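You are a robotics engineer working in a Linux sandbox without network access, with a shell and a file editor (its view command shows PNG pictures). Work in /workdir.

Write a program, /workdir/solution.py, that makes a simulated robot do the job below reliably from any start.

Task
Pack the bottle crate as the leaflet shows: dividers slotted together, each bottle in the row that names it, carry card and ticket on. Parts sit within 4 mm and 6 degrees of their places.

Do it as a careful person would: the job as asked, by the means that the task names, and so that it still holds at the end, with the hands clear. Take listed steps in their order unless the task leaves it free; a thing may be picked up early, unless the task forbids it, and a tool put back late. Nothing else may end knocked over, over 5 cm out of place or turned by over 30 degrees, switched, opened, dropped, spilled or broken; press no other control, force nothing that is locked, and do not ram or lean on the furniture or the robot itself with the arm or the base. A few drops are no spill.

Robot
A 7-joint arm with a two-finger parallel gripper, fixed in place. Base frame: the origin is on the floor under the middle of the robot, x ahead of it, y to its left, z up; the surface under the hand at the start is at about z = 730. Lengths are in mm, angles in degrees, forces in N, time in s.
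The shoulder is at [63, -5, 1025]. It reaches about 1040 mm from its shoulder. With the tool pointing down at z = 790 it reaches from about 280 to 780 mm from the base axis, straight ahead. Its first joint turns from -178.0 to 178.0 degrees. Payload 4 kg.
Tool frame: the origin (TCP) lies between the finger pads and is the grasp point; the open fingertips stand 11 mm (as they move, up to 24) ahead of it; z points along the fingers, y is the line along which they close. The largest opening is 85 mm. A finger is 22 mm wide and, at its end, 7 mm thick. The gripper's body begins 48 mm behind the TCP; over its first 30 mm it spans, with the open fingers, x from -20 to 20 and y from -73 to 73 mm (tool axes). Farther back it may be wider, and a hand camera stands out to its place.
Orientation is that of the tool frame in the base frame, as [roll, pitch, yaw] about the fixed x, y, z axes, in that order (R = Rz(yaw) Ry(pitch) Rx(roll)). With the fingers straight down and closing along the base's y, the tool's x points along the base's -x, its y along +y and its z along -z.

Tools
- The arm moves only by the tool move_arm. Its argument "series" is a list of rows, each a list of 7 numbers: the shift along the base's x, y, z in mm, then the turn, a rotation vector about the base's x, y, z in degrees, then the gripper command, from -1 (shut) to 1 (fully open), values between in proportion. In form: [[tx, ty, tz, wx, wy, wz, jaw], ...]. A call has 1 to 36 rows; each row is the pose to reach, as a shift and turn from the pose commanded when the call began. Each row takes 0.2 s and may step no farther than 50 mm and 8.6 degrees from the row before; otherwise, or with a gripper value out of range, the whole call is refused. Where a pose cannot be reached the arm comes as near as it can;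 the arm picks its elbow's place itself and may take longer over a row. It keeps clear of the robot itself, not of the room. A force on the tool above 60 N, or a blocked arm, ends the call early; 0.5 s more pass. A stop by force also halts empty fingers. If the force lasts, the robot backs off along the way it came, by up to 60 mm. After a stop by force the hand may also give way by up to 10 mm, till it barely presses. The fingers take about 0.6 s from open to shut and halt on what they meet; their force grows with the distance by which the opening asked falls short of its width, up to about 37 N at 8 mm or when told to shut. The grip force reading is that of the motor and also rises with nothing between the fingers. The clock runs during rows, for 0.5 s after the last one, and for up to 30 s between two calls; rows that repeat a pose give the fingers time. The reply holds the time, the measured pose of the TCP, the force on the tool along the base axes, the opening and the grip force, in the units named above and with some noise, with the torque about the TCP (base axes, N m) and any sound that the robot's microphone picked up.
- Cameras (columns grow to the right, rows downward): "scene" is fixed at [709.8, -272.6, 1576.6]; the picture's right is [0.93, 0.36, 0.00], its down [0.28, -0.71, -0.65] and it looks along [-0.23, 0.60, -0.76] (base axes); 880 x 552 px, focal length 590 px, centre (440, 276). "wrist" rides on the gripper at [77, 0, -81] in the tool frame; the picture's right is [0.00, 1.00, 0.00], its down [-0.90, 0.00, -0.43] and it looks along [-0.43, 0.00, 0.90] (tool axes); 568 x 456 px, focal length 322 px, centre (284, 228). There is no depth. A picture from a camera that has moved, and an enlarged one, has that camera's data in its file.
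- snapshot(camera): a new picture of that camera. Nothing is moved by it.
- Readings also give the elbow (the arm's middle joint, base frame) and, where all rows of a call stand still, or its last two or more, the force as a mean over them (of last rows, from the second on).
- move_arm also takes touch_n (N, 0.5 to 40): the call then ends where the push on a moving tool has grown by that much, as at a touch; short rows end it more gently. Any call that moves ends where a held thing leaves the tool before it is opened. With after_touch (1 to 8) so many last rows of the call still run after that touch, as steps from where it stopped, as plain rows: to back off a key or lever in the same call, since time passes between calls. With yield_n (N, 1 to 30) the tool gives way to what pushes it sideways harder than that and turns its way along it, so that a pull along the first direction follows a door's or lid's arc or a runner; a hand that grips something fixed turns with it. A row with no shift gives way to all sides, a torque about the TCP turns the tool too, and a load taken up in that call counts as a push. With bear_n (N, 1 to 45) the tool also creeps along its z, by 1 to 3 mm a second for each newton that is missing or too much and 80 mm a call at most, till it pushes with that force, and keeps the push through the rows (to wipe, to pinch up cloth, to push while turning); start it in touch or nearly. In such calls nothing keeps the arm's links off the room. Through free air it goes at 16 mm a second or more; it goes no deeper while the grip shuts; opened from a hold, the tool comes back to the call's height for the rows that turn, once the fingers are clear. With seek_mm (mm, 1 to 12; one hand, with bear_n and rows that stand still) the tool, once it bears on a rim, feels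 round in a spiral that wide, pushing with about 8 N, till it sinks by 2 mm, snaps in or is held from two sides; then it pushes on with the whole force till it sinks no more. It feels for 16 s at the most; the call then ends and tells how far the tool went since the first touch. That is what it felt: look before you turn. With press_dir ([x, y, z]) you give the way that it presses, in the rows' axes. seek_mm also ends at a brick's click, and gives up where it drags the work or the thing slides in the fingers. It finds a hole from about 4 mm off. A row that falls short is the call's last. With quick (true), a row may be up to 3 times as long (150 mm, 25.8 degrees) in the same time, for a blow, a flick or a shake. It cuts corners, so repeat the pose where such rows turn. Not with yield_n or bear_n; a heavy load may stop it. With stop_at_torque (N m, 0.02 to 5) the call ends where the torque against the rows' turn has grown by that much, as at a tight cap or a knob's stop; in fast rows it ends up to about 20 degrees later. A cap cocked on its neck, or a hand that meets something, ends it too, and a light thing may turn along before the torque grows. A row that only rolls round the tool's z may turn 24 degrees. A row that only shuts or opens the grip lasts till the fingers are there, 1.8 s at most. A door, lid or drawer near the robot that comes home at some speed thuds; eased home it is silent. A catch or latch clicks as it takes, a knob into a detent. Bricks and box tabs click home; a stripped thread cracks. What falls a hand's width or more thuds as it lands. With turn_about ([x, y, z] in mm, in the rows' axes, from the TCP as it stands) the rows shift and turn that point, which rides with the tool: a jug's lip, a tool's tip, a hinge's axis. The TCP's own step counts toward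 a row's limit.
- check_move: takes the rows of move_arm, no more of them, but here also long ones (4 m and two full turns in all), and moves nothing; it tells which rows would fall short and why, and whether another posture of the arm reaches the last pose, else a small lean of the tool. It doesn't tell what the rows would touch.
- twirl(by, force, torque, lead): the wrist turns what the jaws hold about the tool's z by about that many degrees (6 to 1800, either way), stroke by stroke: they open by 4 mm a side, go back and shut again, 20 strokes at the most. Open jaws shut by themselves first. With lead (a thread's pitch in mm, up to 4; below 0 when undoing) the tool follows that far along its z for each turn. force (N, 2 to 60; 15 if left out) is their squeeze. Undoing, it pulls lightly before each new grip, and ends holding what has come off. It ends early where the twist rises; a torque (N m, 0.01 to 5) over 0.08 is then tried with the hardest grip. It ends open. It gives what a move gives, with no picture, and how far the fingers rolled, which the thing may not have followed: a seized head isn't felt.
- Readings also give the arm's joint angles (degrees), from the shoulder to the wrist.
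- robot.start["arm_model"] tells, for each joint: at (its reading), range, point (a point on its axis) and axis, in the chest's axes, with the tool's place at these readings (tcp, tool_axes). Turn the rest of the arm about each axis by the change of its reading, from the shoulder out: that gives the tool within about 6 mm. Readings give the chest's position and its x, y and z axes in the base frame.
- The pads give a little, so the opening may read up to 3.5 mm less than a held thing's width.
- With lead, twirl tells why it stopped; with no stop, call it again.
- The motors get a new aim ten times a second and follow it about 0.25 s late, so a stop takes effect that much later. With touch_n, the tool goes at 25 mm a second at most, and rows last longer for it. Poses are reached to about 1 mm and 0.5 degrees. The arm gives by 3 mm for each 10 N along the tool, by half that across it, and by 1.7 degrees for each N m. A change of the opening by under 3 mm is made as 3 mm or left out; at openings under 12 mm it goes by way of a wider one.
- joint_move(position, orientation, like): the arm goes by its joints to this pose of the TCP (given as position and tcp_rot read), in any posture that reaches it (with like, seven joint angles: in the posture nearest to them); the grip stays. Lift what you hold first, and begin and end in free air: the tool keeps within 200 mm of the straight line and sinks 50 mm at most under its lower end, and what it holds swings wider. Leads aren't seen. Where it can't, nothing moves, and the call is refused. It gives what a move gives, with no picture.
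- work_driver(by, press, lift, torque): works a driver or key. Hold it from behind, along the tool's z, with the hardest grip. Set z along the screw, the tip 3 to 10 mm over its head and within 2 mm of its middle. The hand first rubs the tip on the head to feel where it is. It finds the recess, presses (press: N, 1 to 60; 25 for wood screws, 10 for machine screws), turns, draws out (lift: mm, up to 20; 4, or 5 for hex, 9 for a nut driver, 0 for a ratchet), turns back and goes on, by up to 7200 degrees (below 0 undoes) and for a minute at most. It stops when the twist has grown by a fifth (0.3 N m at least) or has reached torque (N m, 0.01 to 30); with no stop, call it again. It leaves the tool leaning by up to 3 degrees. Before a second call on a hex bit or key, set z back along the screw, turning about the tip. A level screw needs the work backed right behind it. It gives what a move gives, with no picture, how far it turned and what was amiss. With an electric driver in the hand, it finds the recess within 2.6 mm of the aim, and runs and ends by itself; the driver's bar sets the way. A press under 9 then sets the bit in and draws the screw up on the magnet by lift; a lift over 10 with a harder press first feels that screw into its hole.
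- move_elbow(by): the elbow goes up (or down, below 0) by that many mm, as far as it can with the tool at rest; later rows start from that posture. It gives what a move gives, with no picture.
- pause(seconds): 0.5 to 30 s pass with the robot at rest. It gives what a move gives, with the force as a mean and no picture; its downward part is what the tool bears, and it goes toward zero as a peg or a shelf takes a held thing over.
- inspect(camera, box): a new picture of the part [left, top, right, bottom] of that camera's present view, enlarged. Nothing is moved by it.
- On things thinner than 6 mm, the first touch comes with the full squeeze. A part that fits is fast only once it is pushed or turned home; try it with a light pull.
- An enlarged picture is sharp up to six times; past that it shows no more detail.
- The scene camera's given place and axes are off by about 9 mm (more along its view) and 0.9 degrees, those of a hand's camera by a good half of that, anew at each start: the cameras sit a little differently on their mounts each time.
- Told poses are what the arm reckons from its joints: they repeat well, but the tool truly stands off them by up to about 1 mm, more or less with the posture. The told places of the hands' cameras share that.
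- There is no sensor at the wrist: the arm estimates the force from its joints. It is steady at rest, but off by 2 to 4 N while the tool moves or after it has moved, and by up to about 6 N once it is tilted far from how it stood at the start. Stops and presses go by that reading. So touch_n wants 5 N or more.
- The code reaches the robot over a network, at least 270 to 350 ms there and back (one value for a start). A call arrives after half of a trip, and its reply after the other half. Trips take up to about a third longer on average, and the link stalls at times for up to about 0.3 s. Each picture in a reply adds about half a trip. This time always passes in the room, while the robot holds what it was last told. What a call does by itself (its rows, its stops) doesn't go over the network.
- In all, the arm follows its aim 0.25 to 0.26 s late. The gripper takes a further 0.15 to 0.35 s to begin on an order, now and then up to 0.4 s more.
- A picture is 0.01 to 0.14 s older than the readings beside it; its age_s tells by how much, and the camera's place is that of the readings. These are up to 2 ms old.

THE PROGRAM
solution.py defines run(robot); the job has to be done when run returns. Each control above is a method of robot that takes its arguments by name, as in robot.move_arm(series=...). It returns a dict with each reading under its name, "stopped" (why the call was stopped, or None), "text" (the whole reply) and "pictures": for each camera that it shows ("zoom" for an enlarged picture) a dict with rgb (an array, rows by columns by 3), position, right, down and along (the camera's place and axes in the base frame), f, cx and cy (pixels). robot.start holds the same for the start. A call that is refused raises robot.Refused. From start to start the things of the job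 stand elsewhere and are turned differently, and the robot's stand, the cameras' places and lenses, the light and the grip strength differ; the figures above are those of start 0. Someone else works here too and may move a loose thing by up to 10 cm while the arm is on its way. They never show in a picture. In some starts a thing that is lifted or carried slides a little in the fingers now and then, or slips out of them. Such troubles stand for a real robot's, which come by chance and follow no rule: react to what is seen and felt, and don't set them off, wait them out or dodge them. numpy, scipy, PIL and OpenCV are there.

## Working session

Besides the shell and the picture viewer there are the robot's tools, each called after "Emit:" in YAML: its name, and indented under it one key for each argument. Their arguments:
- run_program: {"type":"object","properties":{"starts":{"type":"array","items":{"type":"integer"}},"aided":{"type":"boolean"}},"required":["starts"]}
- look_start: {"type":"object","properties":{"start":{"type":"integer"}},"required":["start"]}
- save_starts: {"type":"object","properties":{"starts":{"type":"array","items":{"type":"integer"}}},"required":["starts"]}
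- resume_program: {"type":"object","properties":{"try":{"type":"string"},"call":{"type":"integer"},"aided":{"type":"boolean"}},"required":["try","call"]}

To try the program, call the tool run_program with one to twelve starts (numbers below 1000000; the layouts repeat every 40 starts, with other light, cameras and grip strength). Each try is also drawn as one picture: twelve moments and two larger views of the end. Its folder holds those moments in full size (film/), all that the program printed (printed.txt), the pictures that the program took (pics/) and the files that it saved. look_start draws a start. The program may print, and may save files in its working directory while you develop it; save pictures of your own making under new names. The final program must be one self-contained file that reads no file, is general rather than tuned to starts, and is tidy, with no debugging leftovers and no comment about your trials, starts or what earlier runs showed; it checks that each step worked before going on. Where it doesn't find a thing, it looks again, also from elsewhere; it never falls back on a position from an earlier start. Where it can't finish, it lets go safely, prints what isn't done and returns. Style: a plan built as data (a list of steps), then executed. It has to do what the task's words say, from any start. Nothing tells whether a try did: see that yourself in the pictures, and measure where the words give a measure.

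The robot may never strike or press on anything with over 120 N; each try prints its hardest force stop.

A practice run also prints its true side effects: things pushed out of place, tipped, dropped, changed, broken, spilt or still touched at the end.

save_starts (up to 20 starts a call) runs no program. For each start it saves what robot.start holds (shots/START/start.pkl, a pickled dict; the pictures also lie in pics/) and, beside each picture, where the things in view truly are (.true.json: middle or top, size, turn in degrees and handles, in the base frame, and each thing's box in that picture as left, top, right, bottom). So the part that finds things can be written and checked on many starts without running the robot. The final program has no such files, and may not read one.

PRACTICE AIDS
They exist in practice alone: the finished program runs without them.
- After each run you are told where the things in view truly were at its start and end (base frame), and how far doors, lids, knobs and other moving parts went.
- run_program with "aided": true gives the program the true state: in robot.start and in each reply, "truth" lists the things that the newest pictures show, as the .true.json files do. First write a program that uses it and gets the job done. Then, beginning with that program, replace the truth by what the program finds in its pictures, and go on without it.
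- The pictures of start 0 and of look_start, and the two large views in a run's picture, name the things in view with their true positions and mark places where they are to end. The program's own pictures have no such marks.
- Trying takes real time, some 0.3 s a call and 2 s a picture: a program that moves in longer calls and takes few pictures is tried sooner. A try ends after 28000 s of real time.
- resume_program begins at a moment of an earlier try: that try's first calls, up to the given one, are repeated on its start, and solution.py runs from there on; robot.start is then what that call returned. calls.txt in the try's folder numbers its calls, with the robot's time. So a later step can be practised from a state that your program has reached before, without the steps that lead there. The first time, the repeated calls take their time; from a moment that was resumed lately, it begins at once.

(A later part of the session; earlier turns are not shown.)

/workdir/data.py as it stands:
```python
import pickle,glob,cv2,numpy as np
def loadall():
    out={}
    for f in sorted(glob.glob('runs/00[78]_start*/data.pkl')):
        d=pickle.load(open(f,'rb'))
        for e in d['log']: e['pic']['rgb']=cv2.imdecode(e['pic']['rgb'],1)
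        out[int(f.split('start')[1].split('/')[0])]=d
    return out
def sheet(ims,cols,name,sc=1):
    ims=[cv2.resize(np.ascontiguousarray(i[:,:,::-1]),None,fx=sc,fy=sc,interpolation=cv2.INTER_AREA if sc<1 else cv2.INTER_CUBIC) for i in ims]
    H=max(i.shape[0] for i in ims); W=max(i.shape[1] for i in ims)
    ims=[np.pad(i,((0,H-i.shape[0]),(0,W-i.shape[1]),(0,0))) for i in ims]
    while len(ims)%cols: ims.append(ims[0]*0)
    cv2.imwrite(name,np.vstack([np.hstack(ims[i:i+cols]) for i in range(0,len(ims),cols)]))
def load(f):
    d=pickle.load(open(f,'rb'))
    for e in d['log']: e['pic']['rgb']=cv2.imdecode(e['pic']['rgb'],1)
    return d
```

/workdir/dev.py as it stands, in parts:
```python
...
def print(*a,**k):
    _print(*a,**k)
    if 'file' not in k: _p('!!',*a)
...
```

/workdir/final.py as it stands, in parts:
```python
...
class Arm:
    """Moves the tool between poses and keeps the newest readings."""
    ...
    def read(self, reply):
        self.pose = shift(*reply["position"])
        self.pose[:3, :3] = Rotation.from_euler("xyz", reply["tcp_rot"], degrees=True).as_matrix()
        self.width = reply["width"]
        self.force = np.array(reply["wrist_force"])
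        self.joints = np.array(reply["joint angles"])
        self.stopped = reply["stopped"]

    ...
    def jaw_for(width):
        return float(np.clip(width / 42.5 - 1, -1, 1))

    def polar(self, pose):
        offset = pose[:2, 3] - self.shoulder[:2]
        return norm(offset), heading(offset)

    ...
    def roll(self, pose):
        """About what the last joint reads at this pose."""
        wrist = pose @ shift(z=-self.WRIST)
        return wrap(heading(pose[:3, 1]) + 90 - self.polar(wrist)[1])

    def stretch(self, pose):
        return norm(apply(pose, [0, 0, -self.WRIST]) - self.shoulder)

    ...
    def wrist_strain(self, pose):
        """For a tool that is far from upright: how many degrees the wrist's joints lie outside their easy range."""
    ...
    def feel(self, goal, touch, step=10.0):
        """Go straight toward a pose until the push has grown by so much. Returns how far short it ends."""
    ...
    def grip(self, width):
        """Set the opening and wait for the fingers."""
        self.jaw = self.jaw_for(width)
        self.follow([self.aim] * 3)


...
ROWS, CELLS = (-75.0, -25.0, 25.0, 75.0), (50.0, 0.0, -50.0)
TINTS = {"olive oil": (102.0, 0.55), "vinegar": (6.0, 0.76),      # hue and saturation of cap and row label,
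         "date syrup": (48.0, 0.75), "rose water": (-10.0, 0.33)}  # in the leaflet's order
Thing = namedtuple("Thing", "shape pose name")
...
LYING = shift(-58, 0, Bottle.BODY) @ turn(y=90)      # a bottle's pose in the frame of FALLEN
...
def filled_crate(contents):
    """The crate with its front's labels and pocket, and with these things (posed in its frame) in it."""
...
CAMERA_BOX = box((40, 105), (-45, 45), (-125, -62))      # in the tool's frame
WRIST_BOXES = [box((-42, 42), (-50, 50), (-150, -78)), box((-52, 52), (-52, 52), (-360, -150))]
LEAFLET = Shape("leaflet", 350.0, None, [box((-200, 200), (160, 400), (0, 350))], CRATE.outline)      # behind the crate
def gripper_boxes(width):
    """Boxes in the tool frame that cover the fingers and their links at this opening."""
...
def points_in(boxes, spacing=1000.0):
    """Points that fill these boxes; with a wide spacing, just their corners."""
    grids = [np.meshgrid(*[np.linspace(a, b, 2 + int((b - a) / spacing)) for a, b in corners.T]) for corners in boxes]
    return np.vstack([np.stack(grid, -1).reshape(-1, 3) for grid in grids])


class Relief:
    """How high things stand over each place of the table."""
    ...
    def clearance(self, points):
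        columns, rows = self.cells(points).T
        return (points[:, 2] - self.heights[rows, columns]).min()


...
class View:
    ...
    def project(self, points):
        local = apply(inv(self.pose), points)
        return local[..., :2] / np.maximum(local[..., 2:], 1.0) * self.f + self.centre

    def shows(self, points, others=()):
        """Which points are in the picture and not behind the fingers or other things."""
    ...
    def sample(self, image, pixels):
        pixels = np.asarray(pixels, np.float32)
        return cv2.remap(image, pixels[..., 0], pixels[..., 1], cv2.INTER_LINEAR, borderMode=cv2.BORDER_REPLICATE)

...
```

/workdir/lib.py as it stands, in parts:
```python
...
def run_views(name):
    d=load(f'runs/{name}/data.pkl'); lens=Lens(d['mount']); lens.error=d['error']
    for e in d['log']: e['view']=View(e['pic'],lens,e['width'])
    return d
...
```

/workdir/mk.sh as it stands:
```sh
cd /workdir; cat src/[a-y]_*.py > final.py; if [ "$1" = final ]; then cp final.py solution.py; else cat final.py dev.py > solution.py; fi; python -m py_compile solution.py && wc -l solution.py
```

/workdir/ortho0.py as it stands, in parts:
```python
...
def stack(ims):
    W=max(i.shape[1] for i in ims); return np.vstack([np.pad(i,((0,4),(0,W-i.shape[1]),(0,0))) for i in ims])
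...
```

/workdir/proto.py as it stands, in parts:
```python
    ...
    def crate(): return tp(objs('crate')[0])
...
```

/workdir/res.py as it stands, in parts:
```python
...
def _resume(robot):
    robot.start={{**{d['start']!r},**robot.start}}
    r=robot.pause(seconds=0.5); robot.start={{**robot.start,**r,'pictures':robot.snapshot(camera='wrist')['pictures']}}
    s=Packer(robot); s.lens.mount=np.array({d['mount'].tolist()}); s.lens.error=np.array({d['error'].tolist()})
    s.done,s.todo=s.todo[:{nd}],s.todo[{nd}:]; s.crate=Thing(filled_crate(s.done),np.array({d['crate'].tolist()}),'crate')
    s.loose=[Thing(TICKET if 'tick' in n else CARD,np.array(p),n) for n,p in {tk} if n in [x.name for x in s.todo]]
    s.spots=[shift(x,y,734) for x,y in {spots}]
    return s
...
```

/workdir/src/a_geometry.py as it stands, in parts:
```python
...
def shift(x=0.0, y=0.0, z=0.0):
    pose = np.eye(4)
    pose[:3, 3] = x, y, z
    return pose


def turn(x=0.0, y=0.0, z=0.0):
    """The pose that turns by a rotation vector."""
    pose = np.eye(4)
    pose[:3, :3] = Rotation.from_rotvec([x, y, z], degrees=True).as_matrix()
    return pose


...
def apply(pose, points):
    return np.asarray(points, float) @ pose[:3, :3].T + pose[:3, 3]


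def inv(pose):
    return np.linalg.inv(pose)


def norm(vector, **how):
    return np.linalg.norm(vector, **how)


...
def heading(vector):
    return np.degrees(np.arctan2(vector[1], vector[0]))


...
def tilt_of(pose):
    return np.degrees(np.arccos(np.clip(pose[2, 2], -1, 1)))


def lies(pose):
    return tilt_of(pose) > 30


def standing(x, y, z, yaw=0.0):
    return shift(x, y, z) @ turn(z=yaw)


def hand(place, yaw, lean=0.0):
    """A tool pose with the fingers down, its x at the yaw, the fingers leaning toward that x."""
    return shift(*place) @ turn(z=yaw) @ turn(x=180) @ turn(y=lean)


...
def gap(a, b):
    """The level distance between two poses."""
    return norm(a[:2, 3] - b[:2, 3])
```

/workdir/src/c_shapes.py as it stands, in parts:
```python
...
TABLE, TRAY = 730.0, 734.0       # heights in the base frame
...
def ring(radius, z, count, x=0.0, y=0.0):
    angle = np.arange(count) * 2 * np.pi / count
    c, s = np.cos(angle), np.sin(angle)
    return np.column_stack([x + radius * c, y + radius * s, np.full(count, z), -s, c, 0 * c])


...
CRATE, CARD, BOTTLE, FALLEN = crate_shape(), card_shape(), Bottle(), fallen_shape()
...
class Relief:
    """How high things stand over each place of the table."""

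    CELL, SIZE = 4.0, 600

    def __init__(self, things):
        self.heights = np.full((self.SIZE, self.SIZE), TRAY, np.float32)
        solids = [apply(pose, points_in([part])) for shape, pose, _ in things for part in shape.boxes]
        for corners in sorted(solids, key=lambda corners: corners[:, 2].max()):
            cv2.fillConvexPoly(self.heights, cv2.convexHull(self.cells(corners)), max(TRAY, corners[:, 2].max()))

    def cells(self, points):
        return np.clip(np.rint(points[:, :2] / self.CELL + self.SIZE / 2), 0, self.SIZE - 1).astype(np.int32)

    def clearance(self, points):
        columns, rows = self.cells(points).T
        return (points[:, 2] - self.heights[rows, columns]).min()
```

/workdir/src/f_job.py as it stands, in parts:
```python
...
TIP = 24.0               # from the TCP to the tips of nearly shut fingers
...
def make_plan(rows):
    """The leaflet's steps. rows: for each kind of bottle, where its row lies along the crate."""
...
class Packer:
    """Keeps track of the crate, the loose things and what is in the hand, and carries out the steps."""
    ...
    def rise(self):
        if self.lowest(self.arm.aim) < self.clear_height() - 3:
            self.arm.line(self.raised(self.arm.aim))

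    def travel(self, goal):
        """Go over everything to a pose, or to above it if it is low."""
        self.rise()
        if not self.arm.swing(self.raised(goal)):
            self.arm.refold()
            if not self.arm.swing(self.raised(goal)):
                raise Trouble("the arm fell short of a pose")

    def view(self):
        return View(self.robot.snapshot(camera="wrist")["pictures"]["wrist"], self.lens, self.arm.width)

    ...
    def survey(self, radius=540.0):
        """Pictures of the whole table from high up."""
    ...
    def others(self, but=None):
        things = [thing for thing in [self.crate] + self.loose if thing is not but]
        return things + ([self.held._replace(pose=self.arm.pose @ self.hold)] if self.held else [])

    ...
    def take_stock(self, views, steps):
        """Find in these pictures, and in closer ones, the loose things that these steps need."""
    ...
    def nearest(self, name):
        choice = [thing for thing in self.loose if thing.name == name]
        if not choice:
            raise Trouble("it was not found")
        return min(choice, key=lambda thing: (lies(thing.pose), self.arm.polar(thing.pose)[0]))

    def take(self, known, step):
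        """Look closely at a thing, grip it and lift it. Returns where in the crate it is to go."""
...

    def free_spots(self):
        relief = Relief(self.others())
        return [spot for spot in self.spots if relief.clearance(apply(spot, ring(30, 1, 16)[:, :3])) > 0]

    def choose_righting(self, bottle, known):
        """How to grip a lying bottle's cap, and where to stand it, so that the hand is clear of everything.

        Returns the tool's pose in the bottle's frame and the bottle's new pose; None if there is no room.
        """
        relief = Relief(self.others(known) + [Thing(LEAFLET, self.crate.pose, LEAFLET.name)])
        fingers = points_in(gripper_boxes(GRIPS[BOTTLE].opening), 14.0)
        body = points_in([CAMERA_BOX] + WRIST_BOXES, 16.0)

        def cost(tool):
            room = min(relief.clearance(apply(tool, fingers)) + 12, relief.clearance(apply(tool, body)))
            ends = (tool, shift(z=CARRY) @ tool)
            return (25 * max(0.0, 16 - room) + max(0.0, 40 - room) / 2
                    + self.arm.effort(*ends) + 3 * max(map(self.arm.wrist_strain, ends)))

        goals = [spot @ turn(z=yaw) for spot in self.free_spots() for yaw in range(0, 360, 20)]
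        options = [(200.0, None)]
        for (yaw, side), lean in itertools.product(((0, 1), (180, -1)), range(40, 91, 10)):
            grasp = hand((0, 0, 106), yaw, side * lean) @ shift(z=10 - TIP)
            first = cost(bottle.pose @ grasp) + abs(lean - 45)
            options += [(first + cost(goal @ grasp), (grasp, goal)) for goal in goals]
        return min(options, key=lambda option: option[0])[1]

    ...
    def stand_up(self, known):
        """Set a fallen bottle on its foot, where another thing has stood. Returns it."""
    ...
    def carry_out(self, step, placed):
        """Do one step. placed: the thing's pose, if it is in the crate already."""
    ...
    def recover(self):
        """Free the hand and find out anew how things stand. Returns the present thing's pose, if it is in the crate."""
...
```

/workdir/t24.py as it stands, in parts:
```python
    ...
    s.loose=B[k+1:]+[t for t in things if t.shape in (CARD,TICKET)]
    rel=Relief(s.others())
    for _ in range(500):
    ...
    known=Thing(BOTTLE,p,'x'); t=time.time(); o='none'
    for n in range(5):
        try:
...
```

Emit:
resume_program:
  try: "019_start16"
  call: 253
  aided: true

```text
start 16: the program crashed; ended at 617 s after 34 calls; force stops 0; side effects: bc rose1 on the floor; picture: runs/021_start16/film.png
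truly, at the start (base frame, mm): bottle crate middle [346.0, 384.0, 780.0], turned -41.0 degrees; short divider middle [-65.0, 525.0, 767.0], turned -46.0 degrees; short divider middle [-40.0, 548.0, 767.0], turned -46.0 degrees; short divider middle [-16.0, 572.0, 767.0], turned -46.0 degrees; long divider middle [40.0, 563.0, 767.0], turned -46.0 degrees; long divider middle [64.0, 587.0, 767.0], turned -46.0 degrees; carry card middle [140.0, 660.0, 765.0], turned -46.0 degrees; round ticket middle [57.0, 448.0, 756.0], turned -46.0 degrees; small olive oil bottle middle [566.0, 191.0, 792.0], turned -146.0 degrees; small olive oil bottle middle [513.0, 18.0, 792.0], turned 29.0 degrees; small olive oil bottle middle [562.0, 308.0, 792.0], turned -72.0 degrees; small vinegar bottle middle [509.0, 135.0, 792.0], turned 103.0 degrees; small vinegar bottle middle [392.0, 138.0, 792.0], turned -45.0 degrees; small vinegar bottle middle [682.0, 188.0, 792.0], turned 2.0 degrees; small date syrup bottle middle [569.0, 74.0, 792.0], turned 140.0 degrees; small date syrup bottle middle [626.0, 131.0, 792.0], turned -109.0 degrees
truly, at the end (base frame, mm): bottle crate middle [346.0, 384.0, 780.0], turned -41.0 degrees; short divider middle [350.0, 387.0, 769.0], turned -131.0 degrees; short divider middle [312.0, 420.0, 769.0], turned -130.0 degrees; short divider middle [388.0, 355.0, 769.0], turned -131.0 degrees; long divider middle [366.0, 406.0, 769.0], turned -41.0 degrees; long divider middle [333.0, 368.0, 769.0], turned -41.0 degrees; round ticket middle [57.0, 448.0, 756.0], turned -46.0 degrees; small olive oil bottle middle [293.0, 434.0, 794.0], turned -32.0 degrees; small olive oil bottle middle [325.0, 473.0, 794.0], turned 154.0 degrees; small vinegar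 bottle middle [331.0, 403.0, 794.0], turned -144.0 degrees; small vinegar bottle middle [364.0, 441.0, 794.0], turned 64.0 degrees; small vinegar bottle middle [299.0, 365.0, 794.0], turned 111.0 degrees; small date syrup bottle middle [401.0, 407.0, 794.0], turned -96.0 degrees; small date syrup bottle middle [537.0, 130.0, 756.0], turned 0.0 degrees; small date syrup bottle middle [622.0, 248.0, 792.0], turned -35.0 degrees; small rose water bottle middle [449.0, 195.0, 792.0], turned 66.0 degrees
Traceback (most recent call last):
  File "solution.py", line 1510, in run
    try: _run(_Robot(robot))
         ~~~~^^^^^^^^^^^^^^^
  File "solution.py", line 1528, in _run
    t=s.stand_up(k); s.view()
  File "solution.py", line 1482, in g
    out=f(*a,**k); show(out,*a); return out
  File "solution.py", line 1223, in stand_up
    self.make_room(known)
    ~~~~~~~~~~~~~~^^^^^^^
  File "solution.py", line 1218, in make_room
    self.set_down(self.crate.pose @ self.take(thing, Step(BOTTLE, inv(self.crate.pose) @ spot, thing.name)))
                                    ~~~~~~~~~^^^^^^^^^^^^^^^^^^^^^^^^^^^^^^^^^^^^^^^^^^^^^^^^^^^^^^^^^^^^^^
  File "solution.py", line 1482, in g
    out=f(*a,**k); show(out,*a); return out
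  File "solution.py", line 1132, in take
    self.pick_up(known, thing, grasp)
    ~~~~~~~~~~~~^^^^^^^^^^^^^^^^^^^^^
  File "solution.py", line 1482, in g
    out=f(*a,**k); show(out,*a); return out
  File "solution.py", line 1147, in pick_up
    self.rise()
    ~~~~~~~~~^^
  File "solution.py", line 955, in rise
    self.arm.line(self.raised(self.arm.aim))
    ~~~~~~~~~~~~~^^^^^^^^^^^^^^^^^^^^^^^^^^^
  File "solution.py", line 198, in line
    raise Trouble(self.stopped or "the arm fell short of a pose")
<run_path>.Trouble: stopped in row 6: the held thing left the tool; the commanded pose is now the measured one
```

```bash
cd /workdir && cut -c1-200 runs/021_start16/log.txt | tail -14; ls runs/021_start16/film; python - <<'E'
import cv2,glob,numpy as np
f=sorted(glob.glob('/workdir/runs/021_start16/film/*.png'))[-2:]
ims=[cv2.imread(x) for x in f]; print(ims[0].shape)
cv2.imwrite('/workdir/tmp/a.png',np.hstack([cv2.resize(i,None,fx=600/i.shape[1],fy=600/i.shape[1],interpolation=cv2.INTER_AREA) for i in ims]))
E
```

```text
[18 566s]    check_crate crate sup 0.00 e 0.00 n 0 d [-0.  0.  0.] [0. 0. 0.] truth[-0.9  0.5  0. ] yaw -0.4 tilt 0
[25 585s]    shown_in_place bottle sup 0.40 e 0.44 n 166 d [-4.7 -2.1  0. ] [ 0.  0. -0.] 
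[25 585s] tints rose:-10/0.39 date:45/0.83 rose:-9/0.40 rose:-10/0.40
[25 585s] stock crate(349,386) rose (452,77) date (622,247) rose (449,194) rose (506,250) carry(140,659) ticke(59,448) date (537,187)
[25 585s] righting [537.2 129.  756. ] 91 None
[25 585s] rose water lean 0 strain 0 joints [  9.  41. -63.  80.  27.  78.  73.]
[27 605s]    take bottle sup 0.97 e 1.00 n 91 d [0.3 0.2 0. ] [0. 0. 0.] 
[29 607s]    take bottle sup 0.99 e 1.00 n 91 d [0.2 0.2 0. ] [0. 0. 0.] 
[30 610s]    feel short 0.3 [-0.8  0.1  1.1] 40.2
[32 613s]    see_hold bottle sup 0.94 e 1.00 n 86 d [0.5 0.7 0.7] [-0. -0.  0.] 
[34 617s]    stop: stopped in row 6: the held thing left the tool; the commanded pose is  [ 0.1 -0.1 -0.9] 0.0
[34 617s] end cpu 17 lowest elbow 1344.9
00_0s.png
01_23s.png
02_56s.png
03_106s.png
04_139s.png
05_176s.png
06_224s.png
07_280s.png
08_349s.png
09_411s.png
10_516s.png
11_617s.png
(400, 640, 3)
```

View /workdir/tmp/a.png

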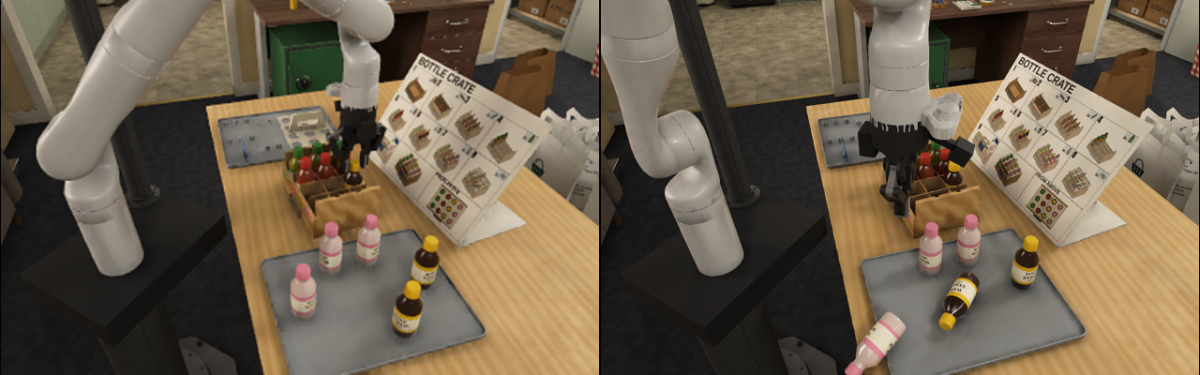

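```bash
cd /workdir && grep -E "lean" runs/020_start41/log.txt | cut -c1-60 | sed -n 11,14p; grep stock runs/020_start41/log.txt; cat > b5.py <<'E'
def _run(robot):
    s=_resume(robot); s.arm.jaw=s.arm.jaw_for(36)
    s.take_stock(s.survey(),s.todo)
    st=s.todo[0]; t=s.nearest(st.name); s.take(t,st)
    p=standing(470,215,736,100)@shift(x=22)@turn(y=28)@shift(x=-22)
    s.travel(p@inv(s.hold)); s.arm.feel(p@inv(s.hold),8); s.arm.grip(60); s.held=None; s.rise()
    s.recover()
    k=[t for t in s.loose if lies(t.pose)][0]
    t=s.stand_up(k); s.view()
    s.loose=[x for x in s.loose if x.name!=t.name or x is t]
    s.carry_out(s.todo[0],None)
E
python res.py 020_start41 12 b5.py
```

```text
[205 436s] vinegar lean 0 strain 0 joints [ 53.  38. -28.  8
[221 469s] date syrup lean 0 strain 0 joints [ 54.  32. -28.
[237 502s] date syrup lean 0 strain 0 joints [ 48.  40. -26.
[253 535s] date syrup lean 0 strain 0 joints [ 48.  35. -26.
[35 89s] stock crate(251,457) rose (378,265) olive(491,378) rose (434,321) vineg(321,208) date (498,144) olive(495,261) vineg(438,205) rose (382,148) date (551,318) olive(441,88) date (555,201) vineg(611,258) carry(109,711) long (10,611) long (34,635) short(-46,619) short(-70,595) short(-94,571) ticke(29,496)
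1513 solution.py
```

Emit:
resume_program:
  try: "020_start41"
  call: 237
  aided: true

```text
start 41: the program crashed; ended at 720 s after 96 calls; force stops 0; side effects: none; picture: runs/022_start41/film.png
truly, at the start (base frame, mm): bottle crate middle [248.0, 454.0, 780.0], turned -45.0 degrees; short divider middle [-93.0, 571.0, 767.0], turned -45.0 degrees; short divider middle [-69.0, 595.0, 767.0], turned -45.0 degrees; short divider middle [-45.0, 619.0, 767.0], turned -45.0 degrees; long divider middle [11.0, 612.0, 767.0], turned -45.0 degrees; long divider middle [35.0, 636.0, 767.0], turned -45.0 degrees; carry card middle [109.0, 711.0, 765.0], turned -45.0 degrees; round ticket middle [30.0, 497.0, 756.0], turned -45.0 degrees; small olive oil bottle middle [495.0, 262.0, 792.0], turned -146.0 degrees; small olive oil bottle middle [442.0, 89.0, 792.0], turned 29.0 degrees; small olive oil bottle middle [491.0, 378.0, 792.0], turned -72.0 degrees; small vinegar bottle middle [438.0, 205.0, 792.0], turned 103.0 degrees; small vinegar bottle middle [322.0, 209.0, 792.0], turned -45.0 degrees; small vinegar bottle middle [612.0, 258.0, 792.0], turned 2.0 degrees; small date syrup bottle middle [498.0, 145.0, 792.0], turned 140.0 degrees; small date syrup bottle middle [555.0, 202.0, 792.0], turned -109.0 degrees
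truly, at the end (base frame, mm): bottle crate middle [248.0, 454.0, 780.0], turned -45.0 degrees; short divider middle [251.0, 457.0, 769.0], turned -135.0 degrees; short divider middle [215.0, 492.0, 769.0], turned -135.0 degrees; short divider middle [286.0, 421.0, 769.0], turned -135.0 degrees; long divider middle [268.0, 474.0, 769.0], turned -45.0 degrees; long divider middle [233.0, 439.0, 769.0], turned -45.0 degrees; carry card middle [108.0, 710.0, 765.0], turned -45.0 degrees; round ticket middle [29.0, 495.0, 756.0], turned -45.0 degrees; small olive oil bottle middle [199.0, 510.0, 794.0], turned -56.0 degrees; small olive oil bottle middle [233.0, 544.0, 794.0], turned 149.0 degrees; small olive oil bottle middle [163.0, 475.0, 794.0], turned 18.0 degrees; small vinegar bottle middle [234.0, 474.0, 794.0], turned -152.0 degrees; small vinegar bottle middle [269.0, 510.0, 794.0], turned 45.0 degrees; small vinegar bottle middle [197.0, 439.0, 794.0], turned 107.0 degrees; small date syrup bottle middle [303.0, 473.0, 794.0], turned -115.0 degrees; small date syrup bottle middle [476.0, 288.0, 756.0], turned -5.0 degrees
Traceback (most recent call last):
  File "solution.py", line 1510, in run
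    try: _run(_Robot(robot))
         ~~~~^^^^^^^^^^^^^^^
  File "solution.py", line 1532, in _run
    t=s.stand_up(k); s.view()
  File "solution.py", line 1482, in g
    out=f(*a,**k); show(out,*a); return out
  File "solution.py", line 1223, in stand_up
    self.make_room(known)
    ~~~~~~~~~~~~~~^^^^^^^
  File "solution.py", line 1215, in make_room
    raise Trouble("there is no room to stand it up")
<run_path>.Trouble: there is no room to stand it up
```

```bash
cd /workdir && cut -c1-200 runs/022_start41/log.txt | tail -42
```

```text
[24 548s]    see_hold bottle sup 0.98 e 0.97 n 85 d [1.1 1.  0.4] [-0. -0. -0.] truth[-0.1  0.6 -1.3] yaw 41.1 tilt 0
[26 553s]    picked [ 13.  34. -17.  70.  10.  77.   1.] 24.9
[28 563s]    feel short -0.0 [-1.9  1.8 -2.1] 24.9
[46 592s]    check_crate crate sup 0.00 e 0.00 n 0 d [-0.  0.  0.] [0. 0. 0.] truth[0.1 1.1 0. ] yaw 0.2 tilt 0
[53 611s]    shown_in_place bottle sup 0.36 e 0.58 n 162 d [-5.5  1.7  0. ] [ 0.  0. -0.] 
[53 611s] tints rose:-9/0.41 rose:-9/0.41 date:43/0.81 rose:-9/0.41
[53 611s] stock crate(250,456) rose (378,265) rose (382,148) date (551,318) rose (434,321) carry(108,710) ticke(29,495) date (471,230)
[53 611s] righting [475.5 287.7 754.6] 90 None
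[53 611s] rose water lean 0 strain 0 joints [ 21.  54. -85.  77.  46.  88.  59.]
[55 633s]    take bottle sup 1.00 e 1.00 n 91 d [0.2 0.6 0. ] [0. 0. 0.] 
[57 635s]    take bottle sup 0.97 e 0.97 n 91 d [ 0.1 -0.1  0. ] [0. 0. 0.] 
[58 638s]    feel short -0.1 [-0.7  1.7  1. ] 40.0
[60 640s]    see_hold bottle sup 0.92 e 1.00 n 85 d [1.3 0.6 1.5] [-0.  0.  0.] 
[62 645s]    picked [ 11.  38. -54.  78.  30.  79. -35.] 24.4
[64 647s]    see_hold bottle sup 0.98 e 1.00 n 85 d [-0.2  0.2 -0.3] [-0.  0.  0.] 
[65 654s]    stop: stopped in row 16: the force on the tool changed by as much as was ask [-3.1  1.2  0.4] 24.4
[65 654s]    feel short 6.2 [-3.1  1.2  0.4] 24.4
[67 657s]    let go [-10.  37. -45.  95.  30.  60. -44.]
[67 657s] righting [475.5 287.7 754.6] 90 None
[67 657s] date syrup lean 0 strain 0 joints [-10.  37. -45.  95.  30.  60. -44.]
[69 660s]    take bottle sup 0.99 e 0.97 n 91 d [0.3 0.2 0. ] [0. 0. 0.] 
[71 662s]    take bottle sup 1.00 e 1.00 n 91 d [-0.1  0.   0. ] [0. 0. 0.] 
[72 666s]    feel short -0.2 [-0.5  0.3 -0.7] 39.7
[74 668s]    see_hold bottle sup 1.00 e 1.00 n 85 d [1.1 0.8 1. ] [-0. -0.  0.] 
[76 672s]    picked [ 13.  49. -53.  55.  37.  90.  -8.] 24.4
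[78 678s]    see_hold bottle sup 0.98 e 1.00 n 85 d [-0.2  0.  -0.5] [-0. -0.  0.] 
[79 685s]    stop: stopped in row 16: the force on the tool changed by as much as was ask [-1.8  1.1 -2.5] 24.4
[79 685s]    feel short 6.4 [-1.8  1.1 -2.5] 24.4
[81 688s]    let go [ 79.  62. -70.  65.  56.  85.  43.]
[81 688s] righting [475.5 287.7 754.6] 90 None
[81 688s] rose water lean 15 strain 0 joints [ 79.  62. -70.  65.  56.  85.  43.]
[84 696s]    take bottle sup 0.98 e 0.93 n 82 d [-0.1  0.7  0. ] [0. 0. 0.] 
[86 698s]    take bottle sup 0.99 e 0.96 n 82 d [ 0.2 -0.2  0. ] [0. 0. 0.] 
[87 700s]    feel short -0.3 [-1.5  0.5 -0.9] 39.7
[89 703s]    see_hold bottle sup 0.99 e 0.96 n 75 d [0.9 0.9 0.6] [-0.  0.  0.] 
[91 707s]    picked [ -9.  16. -63. 110.  26.  51. -35.] 24.4
[93 709s]    see_hold bottle sup 0.97 e 1.00 n 75 d [-0. -0.  0.] [-0.  0.  0.] 
[94 717s]    stop: stopped in row 16: the force on the tool changed by as much as was ask [-4.4 -0.2 -0.2] 24.4
[94 717s]    feel short 6.1 [-4.4 -0.2 -0.2] 24.4
[96 720s]    let go [-18.  19. -43. 123.  36.  33. -51.]
[96 720s] righting [475.5 287.7 754.6] 90 None
[96 720s] end cpu 29 lowest elbow 1204.8
```

```bash
cd /workdir && cat > t25.py <<'E'
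from lib import *
import pickle,re
class R: pass
d=pickle.load(open('runs/020_start41/data.pkl','rb'))
s=Packer.__new__(Packer); rb=R(); rb.start=d['start']; s.arm=a=Arm(rb); s.held=None
def ang(pose):
    wrist = apply(pose, [0, 0, -a.WRIST]) - a.shoulder; stretch = norm(wrist)
    bend = np.arccos(np.clip((stretch ** 2 + a.FORE ** 2 - a.UPPER ** 2) / (2 * stretch * a.FORE), -1, 1))
    x, y, z = (inv(turn(z=heading(wrist)) @ turn(y=np.degrees(np.arccos(wrist[2] / stretch) + bend))) @ pose)[:3, :3]
    return np.round([heading([x[2], y[2]]), np.degrees(np.arccos(z[2])), heading([z[0], -z[1]])])
print(ang(a.pose),a.joints)
s.crate=Thing(filled_crate(make_plan(dict(zip(TINTS,ROWS)))[:12]),d['crate'],'crate'); s.loose=[]
p=standing(475.5,287.7,734,85)@LYING
relief=Relief(s.others()+[Thing(LEAFLET,s.crate.pose,'')])
fingers = points_in(gripper_boxes(40), 14.0); body = points_in([CAMERA_BOX] + WRIST_BOXES, 16.0)
for (yaw, side), lean in itertools.product(((0, 1), (180, -1)), range(40, 91, 10)):
    grasp = hand((0, 0, 106), yaw, side * lean) @ shift(z=10 - TIP); t=p@grasp
    print(yaw,lean,round(relief.clearance(apply(t,fingers))),round(relief.clearance(apply(t,body))),round(a.stretch(t)),round(a.roll(t)),ang(t),round(a.wrist_strain(t)))
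E
python t25.py
```

```text
[  0.  75. -86.] [92.9 19.7 -0.9 85.7  0.3 74.6 86.2]
0 40 -271 -356 733 32 [-29. 122. -38.] 17
0 50 -245 -333 697 34 [-21. 101. -31.] 0
0 60 9 -311 659 36 [-17.  86. -31.] 0
0 70 10 -289 620 39 [-13.  71. -33.] 0
0 80 12 -267 580 42 [ -8.  58. -38.] 0
0 90 14 -248 540 46 [  0.  45. -46.] 0
180 40 -271 -297 733 -148 [-29. 122. 142.] 17
180 50 -245 -270 697 -146 [-21. 101. 149.] 0
180 60 9 -240 659 -144 [-17.  86. 149.] 0
180 70 10 -188 620 -141 [-13.  71. 147.] 0
180 80 12 -53 580 -138 [ -8.  58. 142.] 0
180 90 14 98 540 -134 [  0.  45. 134.] 0
```

```bash
cd /workdir && cat > t26.py <<'E'
from lib import *
ims=[]
for r in ('020_start41','020_start48','020_start47','020_start49'):
    d=run_views(r); V=[e['view'] for e in d['log'][:12]]
    c=d['crate']; xs=np.arange(-450,451,3.); ys=np.arange(420,-150,-3.)
    P=apply(c,np.stack(list(np.meshgrid(xs,ys))+[np.zeros((len(ys),len(xs)))],-1))
    S=[]
    for v in V[:7]:
        im=v.sample(v.rgb,v.project(P)).astype(float); ok=v.shows(P.reshape(-1,3)).reshape(P.shape[:2]); im[~ok]=np.nan; S.append(im)
    im=np.nan_to_num(np.nanmean(S,0)).astype(np.uint8)
    for y in (160,260): im[int((420-y)/3),::4]=(255,0,0)
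    for x in (-200,0,200): im[::4,int((x+450)/3)]=(255,0,0)
    ims.append(im)
sheet(ims,2,'tmp/a.png',1.6)
E
python t26.py 2>/dev/null
```

```text
(no output)
```

View /workdir/tmp/a.png

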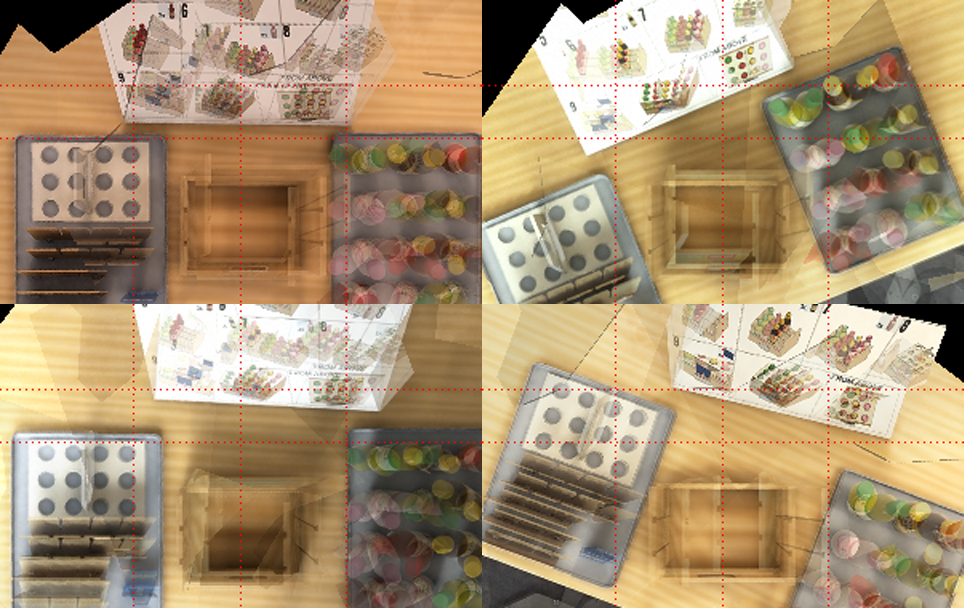

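```bash
cd /workdir && python - <<'E'
p='src/c_shapes.py'; s=open(p).read()
import re
s=re.sub(r'LEAFLET = .*\n','',s)
s=s.replace('''    """How high things stand over each place of the table."""

    CELL, SIZE = 4.0, 600

    def __init__(self, things):
        self.heights = np.full((self.SIZE, self.SIZE), TRAY, np.float32)
''','''    """How high things stand over each place of the table.

    Beyond the area that the given points span, where the leaflet and unknown things are, it rises steeply.
    """

    CELL, SIZE = 4.0, 600

    def __init__(self, things, area):
        outside = cv2.fillConvexPoly(np.ones((self.SIZE, self.SIZE), np.uint8), cv2.convexHull(self.cells(area)), 0)
        self.heights = TRAY + np.clip(2 * (cv2.distanceTransform(outside, cv2.DIST_L2, 3) * self.CELL - 60), 0, 360)
''')
open(p,'w').write(s)
p='src/f_job.py'; s=open(p).read()
s=s.replace('''    def free_spots(self):
        relief = Relief(self.others())
''','''    def relief(self, but=None):
        front = ring(300, 0, 12, *self.arm.shoulder[:2])[:, :3]
        return Relief(self.others(but), np.vstack([front] + [spot[:3, 3] for spot in self.spots]))

    def free_spots(self):
        relief = self.relief()
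''')
s=s.replace("relief = Relief(self.others(known) + [Thing(LEAFLET, self.crate.pose, LEAFLET.name)])","relief = self.relief(known)")
open(p,'w').write(s)
s=open('t24.py').read()
a=s.index("    for n in range(5):"); 
s=s[:a].replace("rel=Relief(s.others())","rel=s.relief()")+'''    s.loose.append(known)
    for n in range(6):
        w=s.choose_righting(known,known)
        if w: break
        cap=p@shift(z=120); bs=[b for b in s.loose if b.shape is BOTTLE and b is not known and gap(b.pose,cap)<190]
        sp=[x for x in s.free_spots() if gap(x,cap)>200]
        if not bs or not sp: break
        b=min(bs,key=lambda b:gap(b.pose,cap)); s.loose=[x for x in s.loose if x is not b]+[b._replace(pose=min(sp,key=lambda x:abs(s.arm.polar(x)[0]-500)))]
    cp=apply(inv(crate),apply(p,[[0,0,0],[0,0,106]]))[:,:2]
    res.append((w is not None,n,180-tilt_of(w[0]) if w else 0))
    if not w: print(r[5:],k,n,len(bs),len(sp),cp.round().tolist())
res=np.array(res); print([float(np.mean((res[:,0]>0)&(res[:,1]<=n)).round(2)) for n in range(6)],Counter(res[:,2].round().tolist()))
'''
open('t24.py','w').write(s)
E
python t24.py 0 70
```

```text
019_start11 4 2 0 6 [[224.0, -92.0], [140.0, -28.0]]
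020_start53 11 0 0 9 [[217.0, -111.0], [174.0, -13.0]]
020_start41 3 0 0 9 [[94.0, -109.0], [-10.0, -130.0]]
020_start42 5 2 0 6 [[213.0, 105.0], [133.0, 35.0]]
019_start16 10 1 0 12 [[203.0, -115.0], [100.0, -139.0]]
019_start18 5 2 0 4 [[274.0, 37.0], [375.0, 68.0]]
020_start44 7 1 0 6 [[299.0, -6.0], [383.0, 59.0]]
019_start2 2 2 0 3 [[227.0, 30.0], [147.0, 98.0]]
020_start41 2 1 0 6 [[198.0, 63.0], [118.0, 131.0]]
020_start43 0 1 0 2 [[381.0, -90.0], [433.0, -182.0]]
020_start42 1 3 1 0 [[117.0, 97.0], [205.0, 156.0]]
020_start54 8 1 0 7 [[177.0, 72.0], [279.0, 98.0]]
019_start0 2 1 0 5 [[177.0, 85.0], [103.0, 162.0]]
020_start43 1 3 3 0 [[140.0, 85.0], [155.0, -20.0]]
020_start53 0 3 4 0 [[138.0, -199.0], [151.0, -94.0]]
020_start46 1 3 4 0 [[296.0, -19.0], [239.0, 71.0]]
020_start43 1 3 1 0 [[141.0, -48.0], [131.0, 57.0]]
019_start15 8 1 0 8 [[302.0, 41.0], [248.0, 133.0]]
020_start54 1 4 0 0 [[173.0, -114.0], [141.0, -14.0]]
020_start43 7 2 0 4 [[200.0, 121.0], [141.0, 33.0]]
019_start15 1 4 2 0 [[142.0, -92.0], [166.0, 11.0]]
019_start2 2 3 0 1 [[192.0, 145.0], [137.0, 54.0]]
020_start50 2 3 2 0 [[214.0, 150.0], [157.0, 61.0]]
020_start50 5 2 0 5 [[297.0, 76.0], [360.0, 161.0]]
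019_start11 2 3 0 0 [[182.0, 52.0], [236.0, 143.0]]
019_start13 4 3 0 2 [[172.0, -46.0], [159.0, 59.0]]
019_start11 7 1 0 8 [[349.0, 81.0], [449.0, 116.0]]
020_start41 1 3 2 0 [[180.0, -99.0], [146.0, 1.0]]
[0.26, 0.46, 0.57, 0.6, 0.6, 0.6] Counter({0.0: 28, 60.0: 14, 70.0: 13, 80.0: 12, 90.0: 2, 50.0: 1})
```

```bash
cd /workdir && python res.py 020_start41 12 b5.py
```

```text
1520 solution.py
```

Emit:
resume_program:
  try: "020_start41"
  call: 237
  aided: true

```text
start 41: the program crashed; ended at 610 s after 53 calls; force stops 0; side effects: none; picture: runs/023_start41/film.png
truly, at the start (base frame, mm): bottle crate middle [248.0, 454.0, 780.0], turned -45.0 degrees; short divider middle [-93.0, 571.0, 767.0], turned -45.0 degrees; short divider middle [-69.0, 595.0, 767.0], turned -45.0 degrees; short divider middle [-45.0, 619.0, 767.0], turned -45.0 degrees; long divider middle [11.0, 612.0, 767.0], turned -45.0 degrees; long divider middle [35.0, 636.0, 767.0], turned -45.0 degrees; carry card middle [109.0, 711.0, 765.0], turned -45.0 degrees; round ticket middle [30.0, 497.0, 756.0], turned -45.0 degrees; small olive oil bottle middle [495.0, 262.0, 792.0], turned -146.0 degrees; small olive oil bottle middle [442.0, 89.0, 792.0], turned 29.0 degrees; small olive oil bottle middle [491.0, 378.0, 792.0], turned -72.0 degrees; small vinegar bottle middle [438.0, 205.0, 792.0], turned 103.0 degrees; small vinegar bottle middle [322.0, 209.0, 792.0], turned -45.0 degrees; small vinegar bottle middle [612.0, 258.0, 792.0], turned 2.0 degrees; small date syrup bottle middle [498.0, 145.0, 792.0], turned 140.0 degrees; small date syrup bottle middle [555.0, 202.0, 792.0], turned -109.0 degrees
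truly, at the end (base frame, mm): bottle crate middle [248.0, 454.0, 780.0], turned -45.0 degrees; short divider middle [251.0, 457.0, 769.0], turned -135.0 degrees; short divider middle [215.0, 492.0, 769.0], turned -135.0 degrees; short divider middle [286.0, 421.0, 769.0], turned -135.0 degrees; long divider middle [268.0, 474.0, 769.0], turned -45.0 degrees; long divider middle [233.0, 439.0, 769.0], turned -45.0 degrees; carry card middle [108.0, 710.0, 765.0], turned -45.0 degrees; round ticket middle [29.0, 496.0, 756.0], turned -45.0 degrees; small olive oil bottle middle [199.0, 510.0, 794.0], turned -56.0 degrees; small olive oil bottle middle [233.0, 544.0, 794.0], turned 149.0 degrees; small olive oil bottle middle [163.0, 475.0, 794.0], turned 18.0 degrees; small vinegar bottle middle [234.0, 474.0, 794.0], turned -152.0 degrees; small vinegar bottle middle [269.0, 510.0, 794.0], turned 45.0 degrees; small vinegar bottle middle [197.0, 439.0, 794.0], turned 107.0 degrees; small date syrup bottle middle [303.0, 473.0, 794.0], turned -115.0 degrees; small date syrup bottle middle [456.0, 264.0, 789.0], turned -32.0 degrees
Traceback (most recent call last):
  File "solution.py", line 1517, in run
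    try: _run(_Robot(robot))
         ~~~~^^^^^^^^^^^^^^^
  File "solution.py", line 1538, in _run
    k=[t for t in s.loose if lies(t.pose)][0]
      ~~~~~~~~~~~~~~~~~~~~~~~~~~~~~~~~~~~~^^^
IndexError: list index out of range
```

```bash
cd /workdir && grep -A40 righting runs/023_start41/log.txt | grep -v "take bottle" | cut -c1-200 | tail -40
```

```text
(no output)
```

```bash
cd /workdir && sed -i 's/standing(470,215,736,100)/standing(450,200,736,-10)/' b5.py && python res.py 020_start41 12 b5.py
```

```text
1520 solution.py
```

Emit:
resume_program:
  try: "020_start41"
  call: 237
  aided: true

```text
start 41: the program ran to its end; ended at 720 s after 92 calls; force stops 0; side effects: none; picture: runs/024_start41/film.png
truly, at the start (base frame, mm): bottle crate middle [248.0, 454.0, 780.0], turned -45.0 degrees; short divider middle [-93.0, 571.0, 767.0], turned -45.0 degrees; short divider middle [-69.0, 595.0, 767.0], turned -45.0 degrees; short divider middle [-45.0, 619.0, 767.0], turned -45.0 degrees; long divider middle [11.0, 612.0, 767.0], turned -45.0 degrees; long divider middle [35.0, 636.0, 767.0], turned -45.0 degrees; carry card middle [109.0, 711.0, 765.0], turned -45.0 degrees; round ticket middle [30.0, 497.0, 756.0], turned -45.0 degrees; small olive oil bottle middle [495.0, 262.0, 792.0], turned -146.0 degrees; small olive oil bottle middle [442.0, 89.0, 792.0], turned 29.0 degrees; small olive oil bottle middle [491.0, 378.0, 792.0], turned -72.0 degrees; small vinegar bottle middle [438.0, 205.0, 792.0], turned 103.0 degrees; small vinegar bottle middle [322.0, 209.0, 792.0], turned -45.0 degrees; small vinegar bottle middle [612.0, 258.0, 792.0], turned 2.0 degrees; small date syrup bottle middle [498.0, 145.0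, 792.0], turned 140.0 degrees; small date syrup bottle middle [555.0, 202.0, 792.0], turned -109.0 degrees
truly, at the end (base frame, mm): bottle crate middle [248.0, 454.0, 780.0], turned -45.0 degrees; short divider middle [251.0, 457.0, 769.0], turned -135.0 degrees; short divider middle [215.0, 492.0, 769.0], turned -135.0 degrees; short divider middle [286.0, 421.0, 769.0], turned -135.0 degrees; long divider middle [268.0, 474.0, 769.0], turned -45.0 degrees; long divider middle [233.0, 439.0, 769.0], turned -45.0 degrees; carry card middle [108.0, 710.0, 765.0], turned -45.0 degrees; round ticket middle [29.0, 496.0, 756.0], turned -45.0 degrees; small olive oil bottle middle [199.0, 510.0, 794.0], turned -56.0 degrees; small olive oil bottle middle [233.0, 544.0, 794.0], turned 149.0 degrees; small olive oil bottle middle [163.0, 475.0, 794.0], turned 18.0 degrees; small vinegar bottle middle [234.0, 474.0, 794.0], turned -152.0 degrees; small vinegar bottle middle [269.0, 510.0, 794.0], turned 45.0 degrees; small vinegar bottle middle [197.0, 439.0, 794.0], turned 107.0 degrees; small date syrup bottle middle [303.0, 473.0, 794.0], turned -115.0 degrees; small date syrup bottle middle [269.0, 439.0, 794.0], turned 168.0 degrees
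```

```bash
cd /workdir && grep -A40 righting runs/024_start41/log.txt | cut -c1-200 | tail -40
```

```text
[54 615s] righting [531.1 196.5 755.3] 89 (70, 180, array([321., 208., 734.]), -40)
[61 648s]    stand_up bottle sup 0.89 e 0.97 n 279 d [ 0.   0.3 -0. ] [-0.2 -0.   0. ] 
[61 648s]    stand_up bottle sup 0.89 e 0.97 n 279 d [-0.6  0.  -0.1] [-0.   0.4  0. ] 
[61 648s] righting [531.  197.1 755.5] 89 (70, 180, array([321., 208., 734.]), -40)
[64 658s]    feel short -0.1 [-1.7 -1.5 -1. ] 40.0
[66 660s]    see_hold bottle sup 0.75 e 0.81 n 84 d [-0.1 -0.3 -0.3] [-0.  0. -0.] 
[68 664s]    picked [ -1.  70. -76.  44.  53. 108. 134.] 24.4
[71 671s]    see_hold bottle sup 0.76 e 0.77 n 84 d [ 0.4 -0.5 -0. ] [-0. -0.  0.] truth[-0.6  1.  -0.6] yaw 33.1 tilt 1
[72 679s]    stop: stopped in row 16: the force on the tool changed by as much as was ask [-3.4  1.5 -5.5] 24.4
[72 679s]    feel short 6.5 [-3.4  1.5 -5.5] 24.4
[74 683s]    let go [ 66.  45. -28. 114.  56. 100.   9.]
[75 683s] date syrup lean 0 strain 0 joints [ 66.  45. -28. 114.  56. 100.   9.]
[78 692s]    take bottle sup 0.98 e 0.93 n 91 d [0.3 0.6 0. ] [0. 0. 0.] truth[0.4 0.  0. ] yaw 33.0 tilt 0
[80 694s]    take bottle sup 0.99 e 1.00 n 91 d [-0.  -0.1  0. ] [0. 0. 0.] truth[0.4 0.2 0. ] yaw 33.0 tilt 0
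[81 697s]    feel short 0.1 [-2.6 -0.5 -1.5] 40.3
[83 700s]    see_hold bottle sup 0.96 e 0.97 n 84 d [0.3 0.9 1. ] [-0.  0.  0.] truth[ 0.4  0.3 -1.2] yaw 33.0 tilt 0
[85 704s]    picked [ 38.   7.  -1. 109.   0.  64. -78.] 24.4
[87 706s]    see_hold bottle sup 0.93 e 0.90 n 84 d [0.2 0.  0.3] [ 0. -0. -0.] truth[-0.9  0.4 -1.3] yaw 33.2 tilt 0
[87 706s]    check_crate crate sup 0.97 e 0.98 n 267 d [ 0.1 -0.2  0. ] [ 0.  0. -0.] truth[0. 1. 0.] yaw 0.2 tilt 0
[89 715s]    feel short 2.2 [-1.9 -0.4  3.5] 24.4
[91 719s]    let go [  60.   32.   -6.   91.    4.   57. -113.]
[92 719s]    check_crate crate sup 0.98 e 0.98 n 327 d [-0.5  0.4  0. ] [0. 0. 0.] truth[0.5 0.6 0. ] yaw 0.2 tilt 0
[92 719s]    shown_in_place bottle sup 0.97 e 1.00 n 79 d [0.5 0.3 0. ] [0. 0. 0.] truth[0.4 0.3 0. ] yaw 33.2 tilt 0
[92 719s] end cpu 30 lowest elbow 1095.1
```

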